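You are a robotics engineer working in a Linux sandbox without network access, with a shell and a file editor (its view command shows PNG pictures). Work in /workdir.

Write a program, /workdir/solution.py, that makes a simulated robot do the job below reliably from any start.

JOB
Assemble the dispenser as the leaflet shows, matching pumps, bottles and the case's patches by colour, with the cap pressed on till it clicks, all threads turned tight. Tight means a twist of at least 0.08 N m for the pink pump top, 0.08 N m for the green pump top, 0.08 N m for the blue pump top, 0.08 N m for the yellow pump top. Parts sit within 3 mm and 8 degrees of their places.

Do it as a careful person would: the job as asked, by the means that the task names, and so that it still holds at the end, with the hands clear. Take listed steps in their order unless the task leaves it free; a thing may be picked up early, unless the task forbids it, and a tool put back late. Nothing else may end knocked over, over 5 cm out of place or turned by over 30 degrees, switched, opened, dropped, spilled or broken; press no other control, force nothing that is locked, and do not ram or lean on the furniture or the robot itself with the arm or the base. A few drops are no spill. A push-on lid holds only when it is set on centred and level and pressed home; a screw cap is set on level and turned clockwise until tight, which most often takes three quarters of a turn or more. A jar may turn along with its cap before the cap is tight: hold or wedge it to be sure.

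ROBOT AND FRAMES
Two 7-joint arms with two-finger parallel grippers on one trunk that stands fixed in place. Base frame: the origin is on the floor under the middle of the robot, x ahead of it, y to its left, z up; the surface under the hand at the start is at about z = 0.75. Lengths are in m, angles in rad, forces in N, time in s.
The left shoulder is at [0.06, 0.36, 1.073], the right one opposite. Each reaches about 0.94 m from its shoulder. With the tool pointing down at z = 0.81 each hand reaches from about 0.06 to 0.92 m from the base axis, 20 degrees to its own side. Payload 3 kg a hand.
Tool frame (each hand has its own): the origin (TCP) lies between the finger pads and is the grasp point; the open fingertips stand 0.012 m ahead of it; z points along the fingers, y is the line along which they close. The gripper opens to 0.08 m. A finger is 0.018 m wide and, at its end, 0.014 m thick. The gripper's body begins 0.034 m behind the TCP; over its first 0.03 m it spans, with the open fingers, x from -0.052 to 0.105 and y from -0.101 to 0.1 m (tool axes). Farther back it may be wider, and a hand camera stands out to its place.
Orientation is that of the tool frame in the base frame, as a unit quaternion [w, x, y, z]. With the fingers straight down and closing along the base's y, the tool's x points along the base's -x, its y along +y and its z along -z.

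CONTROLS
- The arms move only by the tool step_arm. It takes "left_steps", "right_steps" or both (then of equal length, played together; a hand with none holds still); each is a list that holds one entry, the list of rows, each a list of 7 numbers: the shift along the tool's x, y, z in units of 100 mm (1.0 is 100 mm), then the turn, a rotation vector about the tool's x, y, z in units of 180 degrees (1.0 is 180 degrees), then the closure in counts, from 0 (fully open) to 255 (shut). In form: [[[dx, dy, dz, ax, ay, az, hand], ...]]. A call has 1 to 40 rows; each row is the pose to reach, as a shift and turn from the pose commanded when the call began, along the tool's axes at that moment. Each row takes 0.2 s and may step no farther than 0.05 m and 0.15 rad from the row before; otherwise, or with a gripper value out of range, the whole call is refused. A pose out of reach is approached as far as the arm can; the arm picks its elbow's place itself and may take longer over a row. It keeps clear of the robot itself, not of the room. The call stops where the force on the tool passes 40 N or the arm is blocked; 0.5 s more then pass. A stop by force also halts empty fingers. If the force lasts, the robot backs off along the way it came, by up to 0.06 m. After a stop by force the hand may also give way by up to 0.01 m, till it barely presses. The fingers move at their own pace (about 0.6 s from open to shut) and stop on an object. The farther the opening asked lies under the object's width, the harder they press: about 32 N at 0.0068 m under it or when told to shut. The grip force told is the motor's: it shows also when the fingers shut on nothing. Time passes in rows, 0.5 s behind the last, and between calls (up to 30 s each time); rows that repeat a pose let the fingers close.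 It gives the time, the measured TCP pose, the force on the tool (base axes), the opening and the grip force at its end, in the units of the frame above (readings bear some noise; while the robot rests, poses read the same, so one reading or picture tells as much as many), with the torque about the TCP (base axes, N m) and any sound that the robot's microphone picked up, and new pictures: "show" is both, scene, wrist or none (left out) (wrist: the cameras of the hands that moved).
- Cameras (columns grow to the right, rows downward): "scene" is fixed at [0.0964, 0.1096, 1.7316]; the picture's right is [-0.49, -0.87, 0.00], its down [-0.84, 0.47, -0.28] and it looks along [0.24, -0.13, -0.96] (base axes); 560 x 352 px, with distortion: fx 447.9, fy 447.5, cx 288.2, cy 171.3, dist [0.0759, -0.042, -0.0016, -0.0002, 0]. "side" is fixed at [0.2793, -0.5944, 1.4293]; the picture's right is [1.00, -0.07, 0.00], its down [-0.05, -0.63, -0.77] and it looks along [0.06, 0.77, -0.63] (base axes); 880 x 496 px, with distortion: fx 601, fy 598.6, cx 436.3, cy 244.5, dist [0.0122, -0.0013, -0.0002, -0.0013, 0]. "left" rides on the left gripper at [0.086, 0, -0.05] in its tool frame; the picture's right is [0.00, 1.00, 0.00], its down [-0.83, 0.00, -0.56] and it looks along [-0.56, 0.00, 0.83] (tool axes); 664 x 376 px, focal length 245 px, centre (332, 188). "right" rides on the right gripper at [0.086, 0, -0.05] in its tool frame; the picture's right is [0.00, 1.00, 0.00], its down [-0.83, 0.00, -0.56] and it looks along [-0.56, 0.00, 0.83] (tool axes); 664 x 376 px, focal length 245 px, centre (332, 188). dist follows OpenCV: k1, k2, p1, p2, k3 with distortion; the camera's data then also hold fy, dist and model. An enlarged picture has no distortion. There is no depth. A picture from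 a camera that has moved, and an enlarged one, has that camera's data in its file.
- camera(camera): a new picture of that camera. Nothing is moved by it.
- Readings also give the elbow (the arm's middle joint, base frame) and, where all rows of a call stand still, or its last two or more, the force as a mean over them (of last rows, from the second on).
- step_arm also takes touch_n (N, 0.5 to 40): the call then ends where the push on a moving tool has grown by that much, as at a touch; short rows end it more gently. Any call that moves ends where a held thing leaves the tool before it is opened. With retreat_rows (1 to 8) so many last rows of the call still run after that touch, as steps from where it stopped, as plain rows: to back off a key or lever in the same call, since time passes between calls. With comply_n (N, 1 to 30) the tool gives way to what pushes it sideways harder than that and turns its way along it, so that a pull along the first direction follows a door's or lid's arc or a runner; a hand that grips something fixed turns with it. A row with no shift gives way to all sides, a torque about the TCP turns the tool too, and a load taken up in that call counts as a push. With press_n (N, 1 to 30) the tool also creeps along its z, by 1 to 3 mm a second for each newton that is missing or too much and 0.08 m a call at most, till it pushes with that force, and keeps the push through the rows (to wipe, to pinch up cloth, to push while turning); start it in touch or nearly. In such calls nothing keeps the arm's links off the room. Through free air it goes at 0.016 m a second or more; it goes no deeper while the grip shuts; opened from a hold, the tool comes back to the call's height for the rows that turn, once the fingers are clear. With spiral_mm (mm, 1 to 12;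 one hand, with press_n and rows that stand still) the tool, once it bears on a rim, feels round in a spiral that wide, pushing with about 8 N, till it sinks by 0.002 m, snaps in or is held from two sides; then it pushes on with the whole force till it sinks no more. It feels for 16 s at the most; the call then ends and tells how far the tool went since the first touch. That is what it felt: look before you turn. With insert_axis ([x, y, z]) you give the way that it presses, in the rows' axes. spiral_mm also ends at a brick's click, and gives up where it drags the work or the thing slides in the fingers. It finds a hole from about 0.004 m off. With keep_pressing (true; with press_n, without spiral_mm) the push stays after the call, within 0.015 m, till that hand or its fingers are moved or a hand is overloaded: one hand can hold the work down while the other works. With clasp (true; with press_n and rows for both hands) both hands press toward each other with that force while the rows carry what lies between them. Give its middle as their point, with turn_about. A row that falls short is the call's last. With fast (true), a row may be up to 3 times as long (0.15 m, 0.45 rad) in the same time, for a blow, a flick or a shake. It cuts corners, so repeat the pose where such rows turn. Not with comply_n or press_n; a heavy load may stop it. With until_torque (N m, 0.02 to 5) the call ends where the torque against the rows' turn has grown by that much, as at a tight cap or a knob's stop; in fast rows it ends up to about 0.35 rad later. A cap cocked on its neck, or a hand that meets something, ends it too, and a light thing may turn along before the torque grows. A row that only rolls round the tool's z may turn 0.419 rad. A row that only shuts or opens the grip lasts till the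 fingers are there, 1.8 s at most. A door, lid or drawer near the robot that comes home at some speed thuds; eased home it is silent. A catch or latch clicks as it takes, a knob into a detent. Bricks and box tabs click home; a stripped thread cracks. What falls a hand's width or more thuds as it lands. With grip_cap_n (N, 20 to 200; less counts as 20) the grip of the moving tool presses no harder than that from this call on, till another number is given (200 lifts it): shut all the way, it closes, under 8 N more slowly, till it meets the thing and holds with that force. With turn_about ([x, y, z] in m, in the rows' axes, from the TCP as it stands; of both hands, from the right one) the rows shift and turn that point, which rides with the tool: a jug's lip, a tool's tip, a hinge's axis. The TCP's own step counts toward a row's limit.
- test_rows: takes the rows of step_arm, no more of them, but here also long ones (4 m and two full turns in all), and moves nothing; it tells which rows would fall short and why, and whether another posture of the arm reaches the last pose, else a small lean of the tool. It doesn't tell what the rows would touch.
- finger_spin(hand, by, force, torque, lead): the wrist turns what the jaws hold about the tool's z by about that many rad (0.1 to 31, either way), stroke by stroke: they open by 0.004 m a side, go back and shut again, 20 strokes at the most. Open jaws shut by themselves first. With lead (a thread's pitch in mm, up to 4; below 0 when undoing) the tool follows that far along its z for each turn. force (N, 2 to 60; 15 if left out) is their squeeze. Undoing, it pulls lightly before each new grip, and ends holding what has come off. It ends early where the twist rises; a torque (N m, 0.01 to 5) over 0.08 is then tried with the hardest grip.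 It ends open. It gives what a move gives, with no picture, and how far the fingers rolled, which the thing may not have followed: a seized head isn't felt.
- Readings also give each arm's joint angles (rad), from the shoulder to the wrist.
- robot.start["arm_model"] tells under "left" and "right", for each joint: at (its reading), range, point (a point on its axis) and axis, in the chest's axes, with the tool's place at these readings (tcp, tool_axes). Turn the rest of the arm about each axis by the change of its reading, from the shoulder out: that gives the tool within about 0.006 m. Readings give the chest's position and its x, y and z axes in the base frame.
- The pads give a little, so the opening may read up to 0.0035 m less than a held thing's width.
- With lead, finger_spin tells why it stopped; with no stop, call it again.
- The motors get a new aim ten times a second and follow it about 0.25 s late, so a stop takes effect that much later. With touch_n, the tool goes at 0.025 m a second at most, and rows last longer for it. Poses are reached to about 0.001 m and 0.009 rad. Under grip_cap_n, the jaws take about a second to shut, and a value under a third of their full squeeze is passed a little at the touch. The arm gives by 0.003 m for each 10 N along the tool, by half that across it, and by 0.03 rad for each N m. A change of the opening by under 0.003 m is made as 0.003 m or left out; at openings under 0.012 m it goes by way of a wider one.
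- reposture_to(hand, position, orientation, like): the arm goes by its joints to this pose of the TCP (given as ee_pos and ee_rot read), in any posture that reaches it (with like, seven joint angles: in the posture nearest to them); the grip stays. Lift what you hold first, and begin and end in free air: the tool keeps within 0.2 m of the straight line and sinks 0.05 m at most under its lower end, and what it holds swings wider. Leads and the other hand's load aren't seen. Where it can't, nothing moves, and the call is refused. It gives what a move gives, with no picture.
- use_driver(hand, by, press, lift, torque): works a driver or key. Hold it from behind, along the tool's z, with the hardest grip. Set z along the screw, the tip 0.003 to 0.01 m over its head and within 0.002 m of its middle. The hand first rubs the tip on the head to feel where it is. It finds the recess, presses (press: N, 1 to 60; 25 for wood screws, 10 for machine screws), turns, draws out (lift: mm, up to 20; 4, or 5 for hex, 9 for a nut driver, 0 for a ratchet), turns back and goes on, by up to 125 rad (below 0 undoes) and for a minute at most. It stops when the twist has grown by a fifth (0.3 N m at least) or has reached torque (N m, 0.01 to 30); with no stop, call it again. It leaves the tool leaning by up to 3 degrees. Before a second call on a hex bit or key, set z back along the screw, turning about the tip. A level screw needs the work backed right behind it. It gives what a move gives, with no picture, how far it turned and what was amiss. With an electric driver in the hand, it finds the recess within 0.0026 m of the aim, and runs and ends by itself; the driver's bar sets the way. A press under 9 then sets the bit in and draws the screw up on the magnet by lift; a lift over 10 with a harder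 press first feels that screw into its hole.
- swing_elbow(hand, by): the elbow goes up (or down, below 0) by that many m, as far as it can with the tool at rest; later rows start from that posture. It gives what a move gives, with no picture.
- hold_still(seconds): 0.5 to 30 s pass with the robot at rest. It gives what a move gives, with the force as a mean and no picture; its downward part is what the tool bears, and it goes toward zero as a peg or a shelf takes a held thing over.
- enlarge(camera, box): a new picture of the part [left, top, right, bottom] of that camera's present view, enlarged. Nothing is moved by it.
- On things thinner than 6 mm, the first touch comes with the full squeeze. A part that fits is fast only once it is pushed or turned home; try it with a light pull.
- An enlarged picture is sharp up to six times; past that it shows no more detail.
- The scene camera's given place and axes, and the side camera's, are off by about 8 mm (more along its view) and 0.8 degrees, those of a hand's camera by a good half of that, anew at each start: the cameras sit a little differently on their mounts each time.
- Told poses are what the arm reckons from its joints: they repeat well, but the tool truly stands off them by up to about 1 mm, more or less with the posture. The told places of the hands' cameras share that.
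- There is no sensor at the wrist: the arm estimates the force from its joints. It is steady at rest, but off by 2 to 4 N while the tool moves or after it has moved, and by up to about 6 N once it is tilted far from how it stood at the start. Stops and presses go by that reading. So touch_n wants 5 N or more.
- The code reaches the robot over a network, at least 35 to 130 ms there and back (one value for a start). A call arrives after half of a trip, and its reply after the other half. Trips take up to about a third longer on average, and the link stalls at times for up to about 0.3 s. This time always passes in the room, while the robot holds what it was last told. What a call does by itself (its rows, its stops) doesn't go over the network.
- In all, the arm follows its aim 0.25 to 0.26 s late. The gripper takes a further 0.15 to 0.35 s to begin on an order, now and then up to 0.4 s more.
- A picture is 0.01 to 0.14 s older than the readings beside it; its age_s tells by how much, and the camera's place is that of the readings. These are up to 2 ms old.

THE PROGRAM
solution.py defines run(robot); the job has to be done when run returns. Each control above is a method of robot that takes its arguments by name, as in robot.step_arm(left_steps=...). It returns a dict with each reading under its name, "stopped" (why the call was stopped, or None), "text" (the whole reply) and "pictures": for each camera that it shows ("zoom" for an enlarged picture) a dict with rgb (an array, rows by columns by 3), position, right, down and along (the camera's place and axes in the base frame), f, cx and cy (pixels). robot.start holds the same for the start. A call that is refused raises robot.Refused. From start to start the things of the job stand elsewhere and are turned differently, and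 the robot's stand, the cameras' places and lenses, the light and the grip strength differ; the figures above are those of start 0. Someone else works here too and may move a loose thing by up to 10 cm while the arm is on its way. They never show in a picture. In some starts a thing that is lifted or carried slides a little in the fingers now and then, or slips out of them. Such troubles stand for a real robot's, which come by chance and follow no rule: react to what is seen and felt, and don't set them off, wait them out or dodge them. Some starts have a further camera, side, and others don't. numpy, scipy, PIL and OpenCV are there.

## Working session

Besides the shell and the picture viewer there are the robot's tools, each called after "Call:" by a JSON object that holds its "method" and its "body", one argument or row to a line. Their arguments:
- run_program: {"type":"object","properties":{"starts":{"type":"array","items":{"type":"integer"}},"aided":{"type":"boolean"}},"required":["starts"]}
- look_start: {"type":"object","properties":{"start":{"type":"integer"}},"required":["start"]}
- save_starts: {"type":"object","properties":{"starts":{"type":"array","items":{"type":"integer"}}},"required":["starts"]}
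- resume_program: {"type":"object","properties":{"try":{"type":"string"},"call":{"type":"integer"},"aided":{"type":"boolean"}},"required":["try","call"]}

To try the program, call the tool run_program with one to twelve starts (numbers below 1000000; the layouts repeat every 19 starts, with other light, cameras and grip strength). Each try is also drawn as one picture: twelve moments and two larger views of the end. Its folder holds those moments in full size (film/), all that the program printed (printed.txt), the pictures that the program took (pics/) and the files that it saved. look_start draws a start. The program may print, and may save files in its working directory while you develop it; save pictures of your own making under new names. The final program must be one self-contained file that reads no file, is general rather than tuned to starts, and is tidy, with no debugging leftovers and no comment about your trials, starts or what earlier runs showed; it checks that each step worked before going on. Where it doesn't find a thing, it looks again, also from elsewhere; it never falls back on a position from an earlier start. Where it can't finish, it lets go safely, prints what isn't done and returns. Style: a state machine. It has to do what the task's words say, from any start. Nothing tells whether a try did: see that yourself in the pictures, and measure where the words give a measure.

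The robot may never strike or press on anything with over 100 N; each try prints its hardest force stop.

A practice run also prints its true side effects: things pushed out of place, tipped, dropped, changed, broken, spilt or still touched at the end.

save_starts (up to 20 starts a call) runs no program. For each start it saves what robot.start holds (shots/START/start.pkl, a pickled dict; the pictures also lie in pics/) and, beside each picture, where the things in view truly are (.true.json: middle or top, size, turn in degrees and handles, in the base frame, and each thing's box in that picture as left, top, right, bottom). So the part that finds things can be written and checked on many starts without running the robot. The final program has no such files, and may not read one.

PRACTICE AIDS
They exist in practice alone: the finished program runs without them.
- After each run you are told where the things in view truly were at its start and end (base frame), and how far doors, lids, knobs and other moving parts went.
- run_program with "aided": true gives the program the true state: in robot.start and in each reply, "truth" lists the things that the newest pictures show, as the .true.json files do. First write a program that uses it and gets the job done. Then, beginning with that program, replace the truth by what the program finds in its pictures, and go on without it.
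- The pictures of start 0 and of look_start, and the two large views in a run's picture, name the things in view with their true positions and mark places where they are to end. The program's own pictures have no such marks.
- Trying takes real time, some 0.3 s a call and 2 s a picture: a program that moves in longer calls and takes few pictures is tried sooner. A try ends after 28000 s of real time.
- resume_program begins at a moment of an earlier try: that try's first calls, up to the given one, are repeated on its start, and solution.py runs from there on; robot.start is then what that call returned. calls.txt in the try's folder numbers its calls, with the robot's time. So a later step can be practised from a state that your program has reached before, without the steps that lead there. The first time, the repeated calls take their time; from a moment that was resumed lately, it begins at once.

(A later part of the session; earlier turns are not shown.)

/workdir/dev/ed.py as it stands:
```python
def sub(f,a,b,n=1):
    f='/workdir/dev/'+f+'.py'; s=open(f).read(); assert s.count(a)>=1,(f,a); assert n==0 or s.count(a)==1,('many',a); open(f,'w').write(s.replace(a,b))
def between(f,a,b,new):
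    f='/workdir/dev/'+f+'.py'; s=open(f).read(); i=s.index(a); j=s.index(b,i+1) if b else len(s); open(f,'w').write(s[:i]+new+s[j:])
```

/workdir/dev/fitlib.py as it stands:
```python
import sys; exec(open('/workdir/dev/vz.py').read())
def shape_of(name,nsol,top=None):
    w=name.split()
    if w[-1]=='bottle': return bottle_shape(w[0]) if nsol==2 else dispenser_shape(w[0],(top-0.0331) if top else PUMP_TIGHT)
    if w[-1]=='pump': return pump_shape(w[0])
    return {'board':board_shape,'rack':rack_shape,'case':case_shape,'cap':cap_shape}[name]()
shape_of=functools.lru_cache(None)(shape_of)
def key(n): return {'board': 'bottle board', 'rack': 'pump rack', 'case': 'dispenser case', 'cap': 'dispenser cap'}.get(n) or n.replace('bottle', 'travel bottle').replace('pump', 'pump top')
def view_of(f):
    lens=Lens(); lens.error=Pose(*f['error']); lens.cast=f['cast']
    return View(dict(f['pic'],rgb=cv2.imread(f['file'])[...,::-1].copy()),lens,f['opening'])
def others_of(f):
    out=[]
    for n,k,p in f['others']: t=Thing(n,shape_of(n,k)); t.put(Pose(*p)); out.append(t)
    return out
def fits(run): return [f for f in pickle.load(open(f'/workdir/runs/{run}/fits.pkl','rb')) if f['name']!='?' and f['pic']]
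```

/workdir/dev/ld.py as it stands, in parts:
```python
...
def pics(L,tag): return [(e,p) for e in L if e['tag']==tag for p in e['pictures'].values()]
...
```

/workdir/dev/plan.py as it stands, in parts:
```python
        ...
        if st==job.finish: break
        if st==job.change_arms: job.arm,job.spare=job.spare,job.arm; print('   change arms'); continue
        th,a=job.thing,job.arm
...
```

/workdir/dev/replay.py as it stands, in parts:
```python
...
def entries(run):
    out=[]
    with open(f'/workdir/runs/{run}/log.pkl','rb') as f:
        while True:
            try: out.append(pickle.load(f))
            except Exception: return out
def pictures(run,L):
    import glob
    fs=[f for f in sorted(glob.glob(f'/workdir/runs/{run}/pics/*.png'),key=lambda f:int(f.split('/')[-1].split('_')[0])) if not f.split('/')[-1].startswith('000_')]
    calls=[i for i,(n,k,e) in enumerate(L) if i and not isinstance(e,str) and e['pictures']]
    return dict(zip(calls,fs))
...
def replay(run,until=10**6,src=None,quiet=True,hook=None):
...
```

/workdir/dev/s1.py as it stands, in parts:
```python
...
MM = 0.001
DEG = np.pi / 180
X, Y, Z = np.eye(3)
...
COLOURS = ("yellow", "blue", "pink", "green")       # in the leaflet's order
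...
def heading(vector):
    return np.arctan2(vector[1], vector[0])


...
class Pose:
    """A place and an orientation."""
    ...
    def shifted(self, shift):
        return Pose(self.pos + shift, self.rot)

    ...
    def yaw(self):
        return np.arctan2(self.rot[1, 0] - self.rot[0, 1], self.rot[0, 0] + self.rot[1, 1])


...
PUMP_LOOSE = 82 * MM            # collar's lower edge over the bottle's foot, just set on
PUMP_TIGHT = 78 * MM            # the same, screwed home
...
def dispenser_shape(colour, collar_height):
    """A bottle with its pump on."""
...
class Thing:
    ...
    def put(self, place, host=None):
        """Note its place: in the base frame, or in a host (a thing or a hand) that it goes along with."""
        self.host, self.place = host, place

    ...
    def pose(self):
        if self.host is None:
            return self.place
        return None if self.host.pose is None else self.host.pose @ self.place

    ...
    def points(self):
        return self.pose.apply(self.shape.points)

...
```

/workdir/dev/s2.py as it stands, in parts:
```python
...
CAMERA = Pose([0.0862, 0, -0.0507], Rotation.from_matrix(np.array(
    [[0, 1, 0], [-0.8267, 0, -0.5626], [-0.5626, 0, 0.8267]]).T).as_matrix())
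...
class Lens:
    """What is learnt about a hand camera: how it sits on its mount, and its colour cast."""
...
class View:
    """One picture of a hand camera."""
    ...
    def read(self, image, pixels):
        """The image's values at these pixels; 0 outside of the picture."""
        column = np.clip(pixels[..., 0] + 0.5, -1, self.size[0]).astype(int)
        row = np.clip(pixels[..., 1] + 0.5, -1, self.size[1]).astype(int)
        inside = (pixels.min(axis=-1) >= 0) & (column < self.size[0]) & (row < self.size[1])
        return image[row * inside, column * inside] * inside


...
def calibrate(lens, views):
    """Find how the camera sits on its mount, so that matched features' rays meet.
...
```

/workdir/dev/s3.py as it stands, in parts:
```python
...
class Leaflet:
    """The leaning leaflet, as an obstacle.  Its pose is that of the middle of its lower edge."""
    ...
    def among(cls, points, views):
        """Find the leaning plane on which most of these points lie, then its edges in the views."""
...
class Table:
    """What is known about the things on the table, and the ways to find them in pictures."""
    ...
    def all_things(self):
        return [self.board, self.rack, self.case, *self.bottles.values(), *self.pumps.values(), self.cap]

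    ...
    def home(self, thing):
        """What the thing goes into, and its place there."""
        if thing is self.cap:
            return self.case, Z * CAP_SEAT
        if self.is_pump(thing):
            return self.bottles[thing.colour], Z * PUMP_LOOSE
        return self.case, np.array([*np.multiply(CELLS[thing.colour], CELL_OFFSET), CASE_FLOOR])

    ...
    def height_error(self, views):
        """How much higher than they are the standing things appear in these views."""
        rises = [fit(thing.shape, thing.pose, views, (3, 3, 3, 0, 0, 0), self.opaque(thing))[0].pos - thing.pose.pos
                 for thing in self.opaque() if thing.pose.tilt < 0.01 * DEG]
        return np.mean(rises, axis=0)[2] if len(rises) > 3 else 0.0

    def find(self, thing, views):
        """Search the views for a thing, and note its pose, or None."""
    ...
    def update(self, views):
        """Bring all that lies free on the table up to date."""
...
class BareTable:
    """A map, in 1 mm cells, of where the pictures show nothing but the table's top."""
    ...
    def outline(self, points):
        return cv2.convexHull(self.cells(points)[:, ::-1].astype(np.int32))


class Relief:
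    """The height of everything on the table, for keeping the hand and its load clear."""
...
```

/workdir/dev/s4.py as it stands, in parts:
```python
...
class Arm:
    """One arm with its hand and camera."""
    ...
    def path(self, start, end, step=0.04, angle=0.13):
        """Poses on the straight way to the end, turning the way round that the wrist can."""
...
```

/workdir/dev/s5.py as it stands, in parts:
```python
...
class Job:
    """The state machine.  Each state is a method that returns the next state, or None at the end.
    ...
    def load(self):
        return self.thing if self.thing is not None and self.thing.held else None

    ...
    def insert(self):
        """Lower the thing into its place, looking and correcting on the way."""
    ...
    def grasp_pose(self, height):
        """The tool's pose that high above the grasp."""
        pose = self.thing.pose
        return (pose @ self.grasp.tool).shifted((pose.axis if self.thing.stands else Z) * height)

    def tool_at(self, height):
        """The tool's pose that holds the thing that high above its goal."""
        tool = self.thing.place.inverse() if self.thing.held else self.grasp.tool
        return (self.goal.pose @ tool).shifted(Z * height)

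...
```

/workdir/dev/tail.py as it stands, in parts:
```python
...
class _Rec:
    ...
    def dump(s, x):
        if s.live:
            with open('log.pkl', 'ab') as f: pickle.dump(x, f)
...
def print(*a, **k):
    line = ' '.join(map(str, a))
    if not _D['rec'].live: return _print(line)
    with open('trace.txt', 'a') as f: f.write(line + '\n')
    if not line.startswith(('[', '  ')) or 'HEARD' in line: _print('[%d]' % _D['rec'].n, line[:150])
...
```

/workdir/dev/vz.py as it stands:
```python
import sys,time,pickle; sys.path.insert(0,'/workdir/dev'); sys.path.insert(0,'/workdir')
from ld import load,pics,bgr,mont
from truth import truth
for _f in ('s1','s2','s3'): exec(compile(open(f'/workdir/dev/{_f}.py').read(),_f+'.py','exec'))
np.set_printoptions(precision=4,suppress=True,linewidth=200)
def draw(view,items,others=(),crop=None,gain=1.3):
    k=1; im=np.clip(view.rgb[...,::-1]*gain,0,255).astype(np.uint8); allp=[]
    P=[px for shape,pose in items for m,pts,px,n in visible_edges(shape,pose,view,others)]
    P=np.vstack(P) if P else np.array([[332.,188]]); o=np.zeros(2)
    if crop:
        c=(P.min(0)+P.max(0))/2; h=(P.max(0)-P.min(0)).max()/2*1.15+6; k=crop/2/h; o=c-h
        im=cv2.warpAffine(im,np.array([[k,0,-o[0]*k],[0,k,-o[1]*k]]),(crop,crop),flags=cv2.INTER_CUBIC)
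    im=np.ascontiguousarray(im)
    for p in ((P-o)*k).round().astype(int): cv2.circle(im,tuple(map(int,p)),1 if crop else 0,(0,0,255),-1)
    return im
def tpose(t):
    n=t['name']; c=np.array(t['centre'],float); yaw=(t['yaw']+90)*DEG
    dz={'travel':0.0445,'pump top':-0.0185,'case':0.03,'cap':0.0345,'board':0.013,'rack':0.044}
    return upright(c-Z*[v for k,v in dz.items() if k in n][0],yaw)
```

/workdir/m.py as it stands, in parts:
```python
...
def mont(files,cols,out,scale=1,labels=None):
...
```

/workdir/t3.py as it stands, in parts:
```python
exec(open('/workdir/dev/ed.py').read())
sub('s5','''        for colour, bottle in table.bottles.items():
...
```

```bash
cd /workdir; sed -n 290,560p dev/s5.py
```

```text
            if not self.table.confirm(self.thing, views):
                raise Setback(f"the {self.thing.name} is not where it was")
        return self.action

    def drag(self):
        """Slide a lying thing to where there is room to take it, with the fingertips on top of it."""
        arm, thing = self.arm, self.thing
        arm.lower(self.grasp_pose(-5 * MM), 8 * MM)
        if abs(arm.pose.pos[2] - self.grasp_pose(0).pos[2]) > 4 * MM:
            raise Setback(f"the fingertips are not on the {thing.name}")
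        shift = (self.goal.pose.pos - thing.pose.pos) * [1, 1, 0]
        arm.follow([arm.pose] * 3 + arm.path(arm.pose, arm.pose.shifted(shift), 5 * MM), press_n=7)
        thing.put(thing.pose.shifted(shift))
        arm.go(arm.pose.shifted(Z * 0.1), step=0.02)
        views = [arm.look(), arm.look(thing.points)]
        self.table.find(thing, views)
        return self.decide

    def grip(self):
        arm, thing = self.arm, self.thing
        self.descend()
        arm.open_to(0)
        if abs(arm.opening - self.grasp.width) > 3 * MM:
            raise Setback(f"the fingers missed the {thing.name}")
        place = arm.pose.inverse() @ thing.pose
        self.seat = place.shifted(-Y * place.apply(self.grasp.tool.pos[2] * Z)[1])
        if self.table.in_socket(thing):
            self.way_back = socket_goal(self.table.board, self.table.board.pose.inverse() @ thing.pose)
        elif self.table.is_pump(thing) and thing.stands:
            self.way_back = Goal(thing.pose, None, (84 * MM, 30 * MM), 9 * MM)
        else:
            self.way_back = Goal(thing.pose)
        self.fumbles = 0
        self.balked.clear()
        thing.put(self.seat, arm)
        thing.handled = True
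        arm.heard.clear()
        return self.carry

    def carry(self):
        """Lift the thing, see how it sits in the fingers and take it to above its goal."""
        pose = self.arm.pose
        self.arm.go(pose.shifted(Z * max(0.02, self.clear_height([pose]) - pose.pos[2])), step=0.015)
        self.sight_load(self.arm.look(self.thing.points))
        slide = np.linalg.norm(self.thing.place.inverse().pos - self.grasp.tool.pos)
        if slide > 7 * MM and not self.thing.stands and self.goal is not self.way_back:
            print(f"The {self.thing.name} has slid in the fingers, and is taken anew.")
            return self.put_back
        self.travel(self.tool_at(self.goal.looks[0]))
        return self.insert

    def insert(self):
        """Lower the thing into its place, looking and correcting on the way."""
        arm, goal = self.arm, self.goal
        for nudge in self.NUDGES:
            nudge = turn(Z * arm.yaw(arm.pose)) @ [*nudge, 0] * (1.1 if self.capping else 2)
            for upper, lower in zip(goal.looks, goal.looks[1:]):
                self.aim(upper)
                if not arm.lower(self.tool_at(lower), 3 * MM):
                    raise Setback(f"the {self.thing.name} was stopped on its way down")
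            self.aim(goal.looks[-1], nudge)
            arm.lower(self.tool_at(-4 * MM).shifted(nudge), 6.5 * MM)
            self.check_hold()
            if self.thing.pose.pos[2] - goal.pose.pos[2] < goal.slack:
                return self.press if self.capping else self.release
            arm.go(self.tool_at(goal.looks[0]).shifted(nudge), step=0.012)
        raise Setback(f"the {self.thing.name} does not go into its place")

    def press(self):
        """Push the cap home."""
        for force in (18, 30):
            self.arm.feel(self.arm.pose.shifted(-Z * 16 * MM), force, MM)
            self.clicked = any("snap" in sound or "click" in sound for sound in self.arm.heard)
            if self.clicked:
                return self.release
        raise Setback("the cap does not click")

    def release(self):
        self.open_up()
        self.thing.put(self.goal.pose)
        self.arm.go(self.arm.pose.shifted(Z * self.HOVER), step=0.015)
        return self.check

    def check(self):
        """See that the thing has stayed where it was put."""
        if not self.table.confirm(self.thing, [self.arm.look(self.thing.points)], 2) and not self.clicked:
            raise Setback(f"the {self.thing.name} is not where it was put")
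        self.table.note_arrivals()
        return self.decide

    def screw(self):
        """Turn the pump on the bottle in the socket till it is tight."""
        arm, bottle = self.arm, self.thing
        self.descend()
        reply = arm.call("finger_spin", hand=arm.name, by=12, force=20, torque=self.TIGHT_TWIST,
                         lead=THREAD_PITCH / MM)
        self.screwed[bottle.colour] += abs(reply["fingers rolled"])
        arm.open_to(self.grasp.opening)
        if reply["stopped"] is None:
            share = min(self.screwed[bottle.colour] / THREAD_TURN, 1)
            bottle.shape = dispenser_shape(bottle.colour, PUMP_LOOSE + share * (PUMP_TIGHT - PUMP_LOOSE))
            arm.go(arm.pose.shifted(Z * self.HOVER), step=0.015)
            return self.decide
        if "twist" not in reply["stopped"]:
            raise Setback(f"the screwing was stopped: {reply['stopped']}")
        if self.screwed[bottle.colour] < 0.7 * THREAD_TURN:
            arm.call("finger_spin", hand=arm.name, by=-0.5 - self.screwed.pop(bottle.colour), force=30,
                     lead=-THREAD_PITCH / MM)
            raise Setback("the pump jammed early, and is turned back")
        arm.go(arm.pose.shifted(Z * 0.04), step=0.015)
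        self.table.tight.add(bottle.colour)
        bottle.shape = dispenser_shape(bottle.colour, PUMP_TIGHT)
        return self.decide

    # -- states that end a step or the job

    def recover(self):
        """Get clear of the things, keeping hold of a load."""
        self.fumbles += 1
        if self.load and not self.holds():
            self.load.put(None)
        if not self.load and self.grasp:
            self.arm.open_to(self.grasp.opening)
        self.rise(self.survey_height())
        return self.survey

    def put_back(self):
        """Take the load back to where it came from."""
        self.goal = self.way_back
        return self.carry

    def let_go(self):
        """Lower the load till it touches a free part of the table, and open the fingers."""
        arm, thing = self.arm, self.thing
        spots = Relief(self.table).free_spots(0.05, thing.middle, 30)
        low = np.array([*thing.middle[:2], thing.points[:, 2].min()])
        targets = [arm.pose.shifted(spot - low) for spot in spots]
        target = next((pose for pose in targets if arm.strain(pose) < np.inf), arm.pose.shifted(Z * (TABLE - low[2])))
        self.travel(target.shifted(Z * self.HOVER))
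        arm.lower(target.shifted(-Z * 4 * MM), 8 * MM)
        self.open_up()
        thing.put(thing.pose)
        return self.recover

    def give_up(self):
        try:
            if self.load and self.holds():
                self.let_go()
            self.rise()
        except (Setback, self.refused) as setback:
            print(f"The hand could not get clear: {setback}")
        print("Not done: " + "; ".join(self.undone()) + ".")

    def finish(self):
        self.arm.go(self.arm.pose.shifted(Z * 0.1))
        print("The dispenser is assembled.")

    # -- moves and looks that the states share

    def grasp_pose(self, height):
        """The tool's pose that high above the grasp."""
        pose = self.thing.pose
        return (pose @ self.grasp.tool).shifted((pose.axis if self.thing.stands else Z) * height)

    def tool_at(self, height):
        """The tool's pose that holds the thing that high above its goal."""
        tool = self.thing.place.inverse() if self.thing.held else self.grasp.tool
        return (self.goal.pose @ tool).shifted(Z * height)

    def survey_height(self):
        return 1.16 if self.load else 1.06

    def rise(self, height=1.16):
        """Go straight up, well over everything."""
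        pose = self.arm.pose
        self.arm.go(pose.shifted(Z * max(0, height - pose.pos[2])), step=0.02, tolerance=np.inf)

    def overview(self, share=1.0):
        """A picture of that share of the camera's field, with the load blanked."""
        return self.arm.look(share=share).blocked(self.load.pieces if self.load else [])

    def clear_height(self, poses, least=TABLE):
        """The height at which the tool passes these poses clear of everything, and above that level."""
        relief = Relief(self.table)
        points = finger_points(round(max(self.arm.opening, self.arm.asked_opening), 3))
        if self.load:
            points = np.vstack([points, self.load.place.apply(surface_points(self.load.shape.points, 0.01))])
        heights = []
        for pose in poses:
            everything = np.vstack([pose.apply(points), self.arm.bulk(pose)])
            heights.append(pose.pos[2] + max(relief.lift(everything), least - everything[:, 2].min()))
        return max(heights)

    def travel(self, target):
        """Go to the target: up, across and down."""
        start = self.arm.pose
        far = np.linalg.norm((target.pos - start.pos)[:2]) > 0.02
        height = self.clear_height([start] + self.arm.path(start, target, 0.01, 0.06), self.CRUISE if far else TABLE)
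        up, over = (pose.shifted(Z * max(0, height - pose.pos[2])) for pose in (start, target))
        self.arm.go(up, over)
        if over.pos[2] > target.pos[2]:
            self.arm.go(target, step=0.02)

    def descend(self):
        """Bring the open fingers down round the thing."""
        self.arm.go(self.grasp_pose(0.02), step=0.02)
        if not self.arm.lower(self.grasp_pose(0), 2 * MM):
            raise Setback("the hand was stopped on its way down")

    def open_up(self):
        """Let go of the load, opening wide where there is room."""
        wide = self.grasp.opening
        roomy = Relief(self.table).level(self.arm.pose.apply(finger_points(wide))) > 1
        self.arm.open_to(max(wide * roomy, release_opening(self.grasp)))

    def holds(self):
        return self.arm.opening > self.grasp.width / 2

    def check_hold(self):
        if not self.holds():
            raise Setback(f"the {self.thing.name} has slipped out")

    def sight_load(self, view):
        """Measure how the thing sits in the fingers: about as it did, unless it has plainly slid."""
        self.check_hold()
        thing, tool = self.thing, self.arm.pose
        guess = tool @ self.seat
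        across = unit(np.cross(tool.rot[:, 1], guess.axis))
        axes = np.c_[across, np.cross(guess.axis, across), guess.axis]
        roll = 0 if self.table.is_pump(thing) else 1.5 if self.grasp.width < 20 * MM else 0.5

        def fitted(sunk, *spread):
            return fit(thing.shape, guess.shifted(-Z * sunk * MM), [view], spread, self.table.opaque(), tool.pos, axes)

        pose, quality = fitted(0, 0.5, 0.3, 0.3, 0.5, 0.8, roll)
        downward = 0.5 + 3.5 * np.abs(axes[2])
        slides = [(0.17 + sunk / 300, sunk, downward) for sunk in (2, 10, 18)]      # doubt, depth and spread
        slides += [(0.27, 0, (6, 0.5, 6))] * (thing is not self.table.cap)          # its inner edges would fake this
        for doubt, sunk, spread in slides:
            if quality + doubt < 1:
                slid, slid_quality = fitted(sunk, *spread, 0.7, 6, 3 * roll)
                if slid_quality > max(quality + doubt, 0.5):
                    pose, quality, self.seat = slid, slid_quality - doubt, tool.inverse() @ slid
        thing.put(tool.inverse() @ pose, self.arm)

    def aim(self, height, nudge=0):
        """Look at the load and its goal together, and bring the load right above the goal."""
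        goal, thing = self.goal, self.thing
        view = self.arm.look(np.vstack([thing.points] + ([goal.mouth] if goal.host else [])))
        if not (self.capping and height < goal.looks[0]):       # there the case's edges would pass for the cap's
            self.sight_load(view)
        if goal.host is not None and self.table.in_sight(goal.host, view, [thing]):
            if not self.table.confirm(goal.host, [view], 2, [thing]):
                raise Setback(f"the {goal.host.name} is not where it was")
        self.arm.settle(self.tool_at(height).shifted(nudge), 0.5 * MM)


def run(robot):
    Job(robot).run()
```

```bash
cd /workdir; cat t5.py; cat dev/replay.py; cat dev/ed.py; cat m.py; ls runs | tail -12; grep -n "DROP\|Setback\|HEARD" runs/019_start2[04]/trace.txt runs/019_start31/trace.txt runs/019_start40/trace.txt | cut -c1-170 | head -70
```

```text
exec(open('/workdir/dev/fitlib.py').read())
for _f in ('s4','s5'): exec(compile(open(f'/workdir/dev/{_f}.py').read(),_f+'.py','exec'))
from replay import entries,pictures
run='018_start32'; L=entries(run); P=pictures(run,L); f=fits(run)[0]
lens=Lens(); lens.error=Pose(*f['error']); lens.cast=f['cast']; lens.calibrated=True
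def views(a,b): return [View(dict(list(L[i][2]['pictures'].values())[0],rgb=cv2.imread(P[i])[...,::-1].copy()),lens,0.036) for i in P if a<=i<=b]
V0=views(0,25); table=Table(); table.find(table.board,V0[:2]); table.leaflet=Leaflet.among(calibrate(Lens(),V0),V0); table.update(V0)
V=views(167,184); print(len(V))
for c in('yellow','blue'):
    del table.pumps[c]; table.tight.add(c); table.bottles[c].shape=dispenser_shape(c,PUMP_TIGHT); table.bottles[c].handled=True; table.bottles[c].put(None)
t0=time.time(); table.update(V); print(time.time()-t0)
b=table.bottles['blue']
print([t for i in range(167,184) for t in L[i][2].get('truth',[]) if t['name']=='blue travel bottle'][-1])
print(b.pose and (b.pose.pos,b.pose.tilt/DEG))
mont([draw(v,[(b.shape,b.pose)],table.opaque(b),crop=380) for v in V[:8]],4,'v1.png')
class Fake:
    class Refused(Exception): pass
    start={}
pickle.dump(table,open('/tmp/lean.pkl','wb'))
job=Job(Fake()); job.table=table; Arm.reaches=lambda *a:True; Arm.wound_up=False
t0=time.time(); st=job.decide(); print(time.time()-t0); a=job.arm; p,q=job.grasp_pose(0),job.tool_at(0)
print(job.step,'grasp',(job.grasp.tool.pos/MM).round(0),'yaw %.0f lean %.0f'%(a.yaw(p)/DEG,180-p.tilt/DEG),'-> yaw %.0f lean %.0f'%(a.yaw(q)/DEG,180-q.tilt/DEG),job.goal.host.name if job.goal.host else job.goal.pose.pos,job.grasp.width)
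"""python: R=Replay('014_start0'); R.run(until=110) -> R.fits (call, shape, guess, views, spread, others, result)"""
import sys,pickle,cv2,numpy as np,copy,io,contextlib
sys.path.insert(0,'/workdir'); from m import mont
class Stop(BaseException): pass
def entries(run):
    out=[]
    with open(f'/workdir/runs/{run}/log.pkl','rb') as f:
        while True:
            try: out.append(pickle.load(f))
            except Exception: return out
def pictures(run,L):
    import glob
    fs=[f for f in sorted(glob.glob(f'/workdir/runs/{run}/pics/*.png'),key=lambda f:int(f.split('/')[-1].split('_')[0])) if not f.split('/')[-1].startswith('000_')]
    calls=[i for i,(n,k,e) in enumerate(L) if i and not isinstance(e,str) and e['pictures']]
    return dict(zip(calls,fs))
class Robot:
    replay=True
    class Refused(Exception): pass
    def __init__(s,run,until): s.L=entries(run); s.P=pictures(run,s.L); s.start=s.L[0][2]; s.n=0; s.until=until
    def __getattr__(s,name):
        if name.startswith('__'): raise AttributeError(name)
        def call(**kw):
            s.n+=1
            if s.n>s.until or s.n>=len(s.L): raise Stop()
            n,k,e=s.L[s.n]
            if {n,name}!={'camera','enlarge'} and n!=name: print('DIVERGED at',s.n,n,name,file=sys.stderr); raise Stop()
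            if isinstance(e,str): raise s.Refused(e)
            e=dict(e)
            if e['pictures']:
                p=dict(list(e['pictures'].values())[0],rgb=cv2.imread(s.P[s.n])[...,::-1].copy()); e['pictures']={k:p for k in('left','right','zoom')}
            return e
        return call
def replay(run,until=10**6,src=None,quiet=True,hook=None):
    import types
    mod=types.ModuleType('sol'); sys.modules['sol']=mod; G=mod.__dict__
    exec(compile(open(src or f'/workdir/runs/{run}/solution.py').read(),'solution.py','exec'),G)
    fits=[]; rb=Robot(run,until)
    def h(shape,guess,views,spread,others,r,pivot=None,axes=None):
        if len(views)<=3:
            rec=G['_D']['rec']; oth=[]
            for o in others: t=G['Thing'](o.name,o.shape); t.put(o.pose); oth.append(t)
            name=[t.name for t in G['_D']['job'].table.all_things() if t.shape is shape]
            fits.append(dict(call=rb.n,name=name[0] if name else '?',shape=shape,guess=guess,views=list(views),spread=spread,others=oth,pose=r[0],q=r[1],truth=dict(rec.truth),pivot=pivot,axes=axes))
    G['_D']['hook']=hook or h
    init=G['Job'].__init__
    def i2(job,r): init(job,r); G['_D']['job']=job
    G['Job'].__init__=i2
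    with contextlib.redirect_stdout(io.StringIO() if quiet else sys.stdout):
        try: G['run'](rb)
        except Stop: pass
    return G,fits
def draw(G,view,items,others=(),crop=380,gain=1.4):
    im=np.clip(view.rgb[...,::-1]*gain,0,255).astype(np.uint8)
    P=[px for shape,pose in items for m,pts,px,n in G['visible_edges'](shape,pose,view,others)]
    P=np.vstack(P) if P else np.array([[332.,188]])
    c=(P.min(0)+P.max(0))/2; h=(P.max(0)-P.min(0)).max()/2*1.15+6; k=crop/2/h; o=c-h
    im=cv2.warpAffine(im,np.array([[k,0,-o[0]*k],[0,k,-o[1]*k]]),(crop,crop),flags=cv2.INTER_CUBIC)
    for p in ((P-o)*k).round().astype(int): cv2.circle(im,tuple(map(int,p)),1,(0,0,255),-1)
    return im
def sheet(G,fits,out='/workdir/v1.png',cols=4,crop=380):
    mont([draw(G,f['views'][-1],[(f['shape'],f['pose'])],f['others'],crop) for f in fits],cols,out,1,['%d %s q%.2f'%(f['call'],f['name'],f['q']) for f in fits])
def sub(f,a,b,n=1):
    f='/workdir/dev/'+f+'.py'; s=open(f).read(); assert s.count(a)>=1,(f,a); assert n==0 or s.count(a)==1,('many',a); open(f,'w').write(s.replace(a,b))
def between(f,a,b,new):
    f='/workdir/dev/'+f+'.py'; s=open(f).read(); i=s.index(a); j=s.index(b,i+1) if b else len(s); open(f,'w').write(s[:i]+new+s[j:])
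import cv2,numpy as np,sys
def mont(files,cols,out,scale=1,labels=None):
    ims=[cv2.imread(f) if isinstance(f,str) else f for f in files]
    ims=[cv2.resize(i,None,fx=scale,fy=scale,interpolation=cv2.INTER_CUBIC if scale>1 else cv2.INTER_AREA) for i in ims]
    h=max(i.shape[0] for i in ims);w=max(i.shape[1] for i in ims)
    rows=(len(ims)+cols-1)//cols
    M=np.zeros((rows*h,cols*w,3),np.uint8)
    for k,i in enumerate(ims):
        r,c=divmod(k,cols);M[r*h:r*h+i.shape[0],c*w:c*w+i.shape[1]]=i
        cv2.putText(M,str(labels[k] if labels else k),(c*w+3,r*h+16),0,0.55,(0,255,255),2)
    cv2.imwrite(out,M)
018_start30
018_start32
018_start33
018_start63
019_start20
019_start24
019_start31
019_start34
019_start35
019_start36
019_start40
019_start56
runs/019_start20/trace.txt:46:Setback (move the pink bottle): the left arm was stopped: stopped in row 19 (left hand): the held thing left the tool; the commanded pose is
runs/019_start20/trace.txt:101:DROP yellow bottle row 4 of 10
runs/019_start20/trace.txt:102:      HEARD thud call 125
runs/019_start20/trace.txt:103:Setback (move the yellow bottle to the case): the left arm was stopped: the held thing left the tool
runs/019_start20/trace.txt:171:DROP blue pump row 4 of 24
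runs/019_start20/trace.txt:172:      HEARD thud call 207
runs/019_start20/trace.txt:173:Setback (move the blue pump): the left arm was stopped: the held thing left the tool
runs/019_start20/trace.txt:188:Setback (move the blue pump): there is no way to get at the blue pump
runs/019_start20/trace.txt:205:Setback (move the blue pump): there is no way to get at the blue pump
runs/019_start20/trace.txt:220:Setback (move the blue pump): there is no way to get at the blue pump
runs/019_start20/trace.txt:235:Setback (move the blue pump): there is no way to get at the blue pump
runs/019_start20/trace.txt:250:Setback (move the blue pump): there is no way to get at the blue pump
runs/019_start20/trace.txt:265:Setback (move the blue pump): there is no way to get at the blue pump
runs/019_start24/trace.txt:58:DROP yellow bottle row 2 of 10
runs/019_start24/trace.txt:59:      HEARD thud call 69
runs/019_start24/trace.txt:60:Setback (move the yellow bottle to the case): the left arm was stopped: the held thing left the tool
runs/019_start24/trace.txt:136:DROP blue bottle row 3 of 8
runs/019_start24/trace.txt:137:Setback (move the blue bottle to the case): the left arm was stopped: the held thing left the tool
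runs/019_start24/trace.txt:251:DROP green bottle row 26 of 38
runs/019_start24/trace.txt:252:      HEARD thud call 285
runs/019_start24/trace.txt:253:Setback (move the green bottle): the left arm was stopped: the held thing left the tool
runs/019_start24/trace.txt:310:DROP green pump row 21 of 24
runs/019_start24/trace.txt:311:      HEARD thud call 356
runs/019_start24/trace.txt:312:Setback (move the green pump): the left arm was stopped: the held thing left the tool
runs/019_start24/trace.txt:325:Setback (move the green pump): there is no way to get at the green pump
runs/019_start24/trace.txt:338:Setback (move the green pump): there is no way to get at the green pump
runs/019_start24/trace.txt:351:Setback (move the green pump): there is no way to get at the green pump
runs/019_start24/trace.txt:364:Setback (move the green pump): there is no way to get at the green pump
runs/019_start24/trace.txt:377:Setback (move the green pump): there is no way to get at the green pump
runs/019_start24/trace.txt:390:Setback (move the green pump): there is no way to get at the green pump
runs/019_start31/trace.txt:28:DROP yellow pump row 4 of 24
runs/019_start31/trace.txt:29:Setback (move the yellow pump): the left arm was stopped: the held thing left the tool
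runs/019_start31/trace.txt:45:Setback (move the yellow pump): the yellow pump is not to be seen
runs/019_start31/trace.txt:64:Setback (move the yellow pump): the yellow pump is not where it was
runs/019_start31/trace.txt:83:Setback (move the yellow pump): the yellow pump is not where it was
runs/019_start31/trace.txt:99:Setback (move the yellow pump): the yellow pump is not to be seen
runs/019_start31/trace.txt:118:Setback (move the yellow pump): the yellow pump is not where it was
runs/019_start31/trace.txt:137:Setback (move the yellow pump): the yellow pump is not where it was
runs/019_start40/trace.txt:28:DROP blue bottle row 10 of 22
runs/019_start40/trace.txt:29:      HEARD thud call 36
runs/019_start40/trace.txt:30:Setback (move the blue bottle): the left arm was stopped: the held thing left the tool
runs/019_start40/trace.txt:55:DROP yellow pump row 14 of 24
runs/019_start40/trace.txt:56:      HEARD thud call 66
runs/019_start40/trace.txt:57:Setback (move the yellow pump): the left arm was stopped: the held thing left the tool
runs/019_start40/trace.txt:73:Setback (move the yellow pump): the yellow pump is not to be seen
runs/019_start40/trace.txt:92:Setback (move the yellow pump): the yellow pump is not where it was
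runs/019_start40/trace.txt:108:Setback (move the yellow pump): the yellow pump is not to be seen
runs/019_start40/trace.txt:124:Setback (move the yellow pump): the yellow pump is not to be seen
runs/019_start40/trace.txt:143:Setback (move the yellow pump): the yellow pump is not where it was
runs/019_start40/trace.txt:162:Setback (move the yellow pump): the yellow pump is not where it was
```

```bash
cd /workdir; cat dev/fitlib.py; cat > dev/state.py <<'EOF'
"""exec(open('/workdir/dev/state.py').read()); table,views,truth=state(run,until): table as after the survey ending before `until`, with current code"""
import os,sys,pickle,time
sys.path.insert(0,'/workdir'); sys.path.insert(0,'/workdir/dev')
for _f in ('s1','s2','s3','s4','s5'): exec(compile(open(f'/workdir/dev/{_f}.py').read(),_f+'.py','exec'))
import replay as _R
from m import mont
np.set_printoptions(precision=4,suppress=True,linewidth=200)
def _dump(run,until):
    G,_=_R.replay(run,until,hook=lambda *a:None); job=G['_D']['job']; t=job.table
    P=lambda p:None if p is None else (p.pos,p.rot)
    L=_R.entries(run); pics=_R.pictures(run,L); calls=[i for i in pics if i<=until]
    k=max(j for j in range(1,len(calls)) if calls[j]==calls[j-1]+1 and L[calls[j-1]][0]=='camera')
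    j=k-1
    while j>=2 and calls[j-1]==calls[j-2]+1 and L[calls[j-2]][0]=='camera' and calls[j]-calls[j-1]<4: j-=2
    V=[(dict(list(L[i][2]['pictures'].values())[0],rgb=cv2.imread(pics[i])[...,::-1].copy())) for i in calls[j:k+1]]
    return dict(lens=(P(job.arm.lens.error),job.arm.lens.cast),leaflet=(P(t.leaflet.pose),t.leaflet.margin),tight=t.tight,pumps=list(t.pumps),
        things={x.name:(P(x.pose),x.handled,x.host is t.case,x.shape.points[:,2].max()) for x in t.all_things()},views=V,truth=G['_D']['rec'].truth,opening=job.arm.opening)
def state(run,until):
    f=f'/tmp/state_{run}_{until}.pkl'
    if not os.path.exists(f): pickle.dump(_dump(run,until),open(f,'wb'))
    d=pickle.load(open(f,'rb')); lens=Lens(); lens.error=Pose(*d['lens'][0]); lens.cast=d['lens'][1]; lens.calibrated=True
    t=Table(); t.leaflet=Leaflet(Pose(*d['leaflet'][0]),d['leaflet'][1]); t.tight=set(d['tight'])
    for c in COLOURS:
        if c not in d['pumps']: del t.pumps[c]; t.bottles[c].shape=dispenser_shape(c,PUMP_TIGHT if c in t.tight else PUMP_LOOSE)
    for x in t.all_things():
        p,x.handled,inc,_=d['things'][x.name]; x.put(p and Pose(*p))
        if inc: x.put(Pose(t.home(x)[1]),t.case)
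    V=[View(p,lens,d['opening']) for p in d['views']]; t.bare=BareTable(t,V)
    return t,V,d['truth']
class Fake:
    class Refused(Exception): pass
    start={}
def decide(table):
    job=Job(Fake()); job.table=table; Arm.reaches=lambda *a:True; Arm.wound_up=False; t0=time.time()
    try: st=job.decide()
    except Setback as e: print('   SETBACK',e,'%.1fs'%(time.time()-t0)); return job
    a=job.arm
    if st==job.change_arms: print('  ',job.step,'change arms'); return job
    p,q=job.grasp_pose(0),job.tool_at(0)
    print('  ',job.step,job.action.__name__,'grasp',(job.grasp.tool.pos/MM).round(0),'yaw %.0f lean %.0f'%(a.yaw(p)/DEG,180-p.tilt/DEG),'-> yaw %.0f lean %.0f'%(a.yaw(q)/DEG,180-q.tilt/DEG),job.goal.host.name if job.goal.host else (job.goal.pose.pos,round(job.goal.pose.tilt/DEG)),job.grasp.width,'%.1fs'%(time.time()-t0))
    return job
def relief_picture(table,thing):
    r=Relief(table); h=np.clip(r.heights/0.13*255,0,255).astype(np.uint8); im=cv2.applyColorMap(h,cv2.COLORMAP_JET)
    if thing.pose is not None:
        for p in thing.pieces: cv2.polylines(im,[r.bare.outline(p)],True,(255,255,255),1)
    return im[::-1,::-1][150:700,250:950].copy()
def draw(view,items,others=(),crop=380,gain=1.3): return _R.draw(globals(),view,items,others,crop,gain)
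EOF
cat > t6.py <<'EOF'
exec(open('/workdir/dev/state.py').read())
ims=[]
for run,until,name in (('019_start20',228,'blue'),('019_start24',377,'green'),('019_start31',53,'yellow'),('019_start40',86,'yellow')):
    t,V,truth=state(run,until); p=t.pumps[name]; print(run,len(V),p.pose and (p.pose.pos,p.pose.tilt/DEG,heading(p.pose.axis)/DEG),truth.get(name+' pump top'))
    decide(t); ims.append(relief_picture(t,p))
mont(ims,2,'v1.png')
EOF
export OMP_NUM_THREADS=1 OPENBLAS_NUM_THREADS=1; time python3 t6.py
```

```text
import sys; exec(open('/workdir/dev/vz.py').read())
def shape_of(name,nsol,top=None):
    w=name.split()
    if w[-1]=='bottle': return bottle_shape(w[0]) if nsol==2 else dispenser_shape(w[0],(top-0.0331) if top else PUMP_TIGHT)
    if w[-1]=='pump': return pump_shape(w[0])
    return {'board':board_shape,'rack':rack_shape,'case':case_shape,'cap':cap_shape}[name]()
shape_of=functools.lru_cache(None)(shape_of)
def key(n): return {'board': 'bottle board', 'rack': 'pump rack', 'case': 'dispenser case', 'cap': 'dispenser cap'}.get(n) or n.replace('bottle', 'travel bottle').replace('pump', 'pump top')
def view_of(f):
    lens=Lens(); lens.error=Pose(*f['error']); lens.cast=f['cast']
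    return View(dict(f['pic'],rgb=cv2.imread(f['file'])[...,::-1].copy()),lens,f['opening'])
def others_of(f):
    out=[]
    for n,k,p in f['others']: t=Thing(n,shape_of(n,k)); t.put(Pose(*p)); out.append(t)
    return out
def fits(run): return [f for f in pickle.load(open(f'/workdir/runs/{run}/fits.pkl','rb')) if f['name']!='?' and f['pic']]Traceback (most recent call last):
  File "/workdir/t6.py", line 4, in <module>
    t,V,truth=state(run,until); p=t.pumps[name]; print(run,len(V),p.pose and (p.pose.pos,p.pose.tilt/DEG,heading(p.pose.axis)/DEG),truth.get(name+' pump top'))
              ~~~~~^^^^^^^^^^^
  File "<string>", line 20, in state
  File "<string>", line 9, in _dump
  File "/workdir/dev/replay.py", line 49, in replay
    try: G['run'](rb)
         ~~~~~~~~^^^^
  File "solution.py", line 2076, in run
    _D['rng'] = np.random.default_rng(int(robot.start['pictures']['scene']['rgb'].sum()))
                                          ~~~~~~~~~~~~~~~~~~~~~~~~~~~~~~~~^^^^^^^
KeyError: 'rgb'

real	0m0.899s
user	0m0.683s
sys	0m0.117s
```

```bash
cd /workdir; python3 - <<'EOF'
exec(open('/workdir/dev/ed.py').read())
between('state','def _dump(','class Fake', '''def surveys(run):
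    L=_R.entries(run); pics=_R.pictures(run,L); out=[]; last=-99
    for i in sorted(pics):
        if L[i][0]=='camera' and i+1 in pics and L[i+1][0]=='enlarge' and L[i+1][1]['box']==[166,94,498,282]:
            if i-last>4: out.append([])
            out[-1]+=[i,i+1]; last=i
    return L,pics,[s for s in out if len(s)>5]
def state(run,until,update=True):
    L,pics,S=surveys(run); lens=Lens()
    def views(calls):
        out=[]
        for i in calls:
            w=next(L[j][2]['left_grip_width'] for j in range(i,-1,-1) if 'left_grip_width' in L[j][2])
            out.append(View(dict(list(L[i][2]['pictures'].values())[0],rgb=cv2.imread(pics[i])[...,::-1].copy()),lens,w))
        return out
    f=f'/tmp/state_{run}.pkl'; P=lambda p:None if p is None else (p.pos,p.rot)
    if not os.path.exists(f):
        V0=views([i for i in sorted(pics) if i<=S[0][-1]]); t=Table(); t.find(t.board,V0[:2]); t.leaflet=Leaflet.among(calibrate(lens,V0),V0); t.update(V0)
        lens.error=lens.error.shifted(Z@CAMERA.rot*t.height_error(V0)); t.update(V0)
        pickle.dump(dict(lens=(P(lens.error),lens.cast),leaflet=(P(t.leaflet.pose),t.leaflet.margin),things={x.name:P(x.pose) for x in t.all_things()}),open(f,'wb'))
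    d=pickle.load(open(f,'rb')); lens.error=Pose(*d['lens'][0]); lens.cast=d['lens'][1]; lens.calibrated=True
    calls=[s for s in S if s[-1]<=until][-1]; truth={}
    for n,k,e in L[:calls[-1]+1]:
        if not isinstance(e,str):
            for x in e.get('truth') or []: truth[x['name']]=x
    t=Table(); t.leaflet=Leaflet(Pose(*d['leaflet'][0]),d['leaflet'][1]); first={x['name']:x for x in L[0][2].get('truth') or []}
    for x in t.all_things():
        x.put(d['things'][x.name] and Pose(*d['things'][x.name])); k=key(x.name)
        x.handled=k in truth and k in first and np.linalg.norm(np.subtract(truth[k]['centre'],first[k]['centre']))>0.01
    for c in COLOURS:
        b,p=truth[key(c+' bottle')],truth[key(c+' pump')]
        if np.linalg.norm(np.subtract(b['centre'],p['centre']))<0.02:
            del t.pumps[c]; t.tight.add(c); t.bottles[c].shape=dispenser_shape(c,PUMP_TIGHT)
            if abs(b['centre'][2]-0.797)<0.002 and np.linalg.norm(np.subtract(b['centre'],truth['dispenser case']['centre'])[:2])<0.02: t.bottles[c].put(Pose(t.home(t.bottles[c])[1]),t.case)
    V=views(calls)
    if update: t.update(V)
    return t,V,truth
def key(n): return {'board': 'bottle board', 'rack': 'pump rack', 'case': 'dispenser case', 'cap': 'dispenser cap'}.get(n) or n.replace('bottle', 'travel bottle').replace('pump', 'pump top')
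''')
sub('tail',"int(robot.start['pictures']['scene']['rgb'].sum())","int(robot.start['pictures']['scene'].get('rgb', Z).sum())")
EOF
export OMP_NUM_THREADS=1 OPENBLAS_NUM_THREADS=1; time python3 t6.py
```

```text
019_start20 12 (array([ 0.5005, -0.0149,  0.7605]), np.float64(94.16905250626711), np.float64(81.54698802282779)) {'name': 'blue pump top', 'centre': [0.498, -0.032, 0.76], 'size': [0.02, 0.02, 0.103], 'yaw': 173.0, 'tilt': 90, 'foot_top_z': [0.746, 0.773]}
   SETBACK there is no way to get at the blue pump 0.9s
019_start24 10 (array([0.49  , 0.3268, 0.7609]), np.float64(91.07582235101171), np.float64(-162.84412648928992)) {'name': 'green pump top', 'centre': [0.508, 0.331, 0.761], 'size': [0.02, 0.02, 0.103], 'yaw': 106.0, 'tilt': 91, 'foot_top_z': [0.746, 0.776]}
   SETBACK there is no way to get at the green pump 0.6s
019_start31 10 None {'name': 'yellow pump top', 'centre': [0.54, 0.11, 0.816], 'size': [0.02, 0.02, 0.103], 'yaw': 172.0, 'tilt': 100, 'foot_top_z': [0.796, 0.836]}
   SETBACK the yellow pump is not to be seen 0.0s
019_start40 10 None {'name': 'yellow pump top', 'centre': [0.424, 0.012, 0.812], 'size': [0.02, 0.02, 0.103], 'yaw': 25.0, 'tilt': 88, 'foot_top_z': [0.799, 0.826]}
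   SETBACK the yellow pump is not to be seen 0.0s
real	7m24.868s
user	7m17.555s
sys	0m9.470s
```

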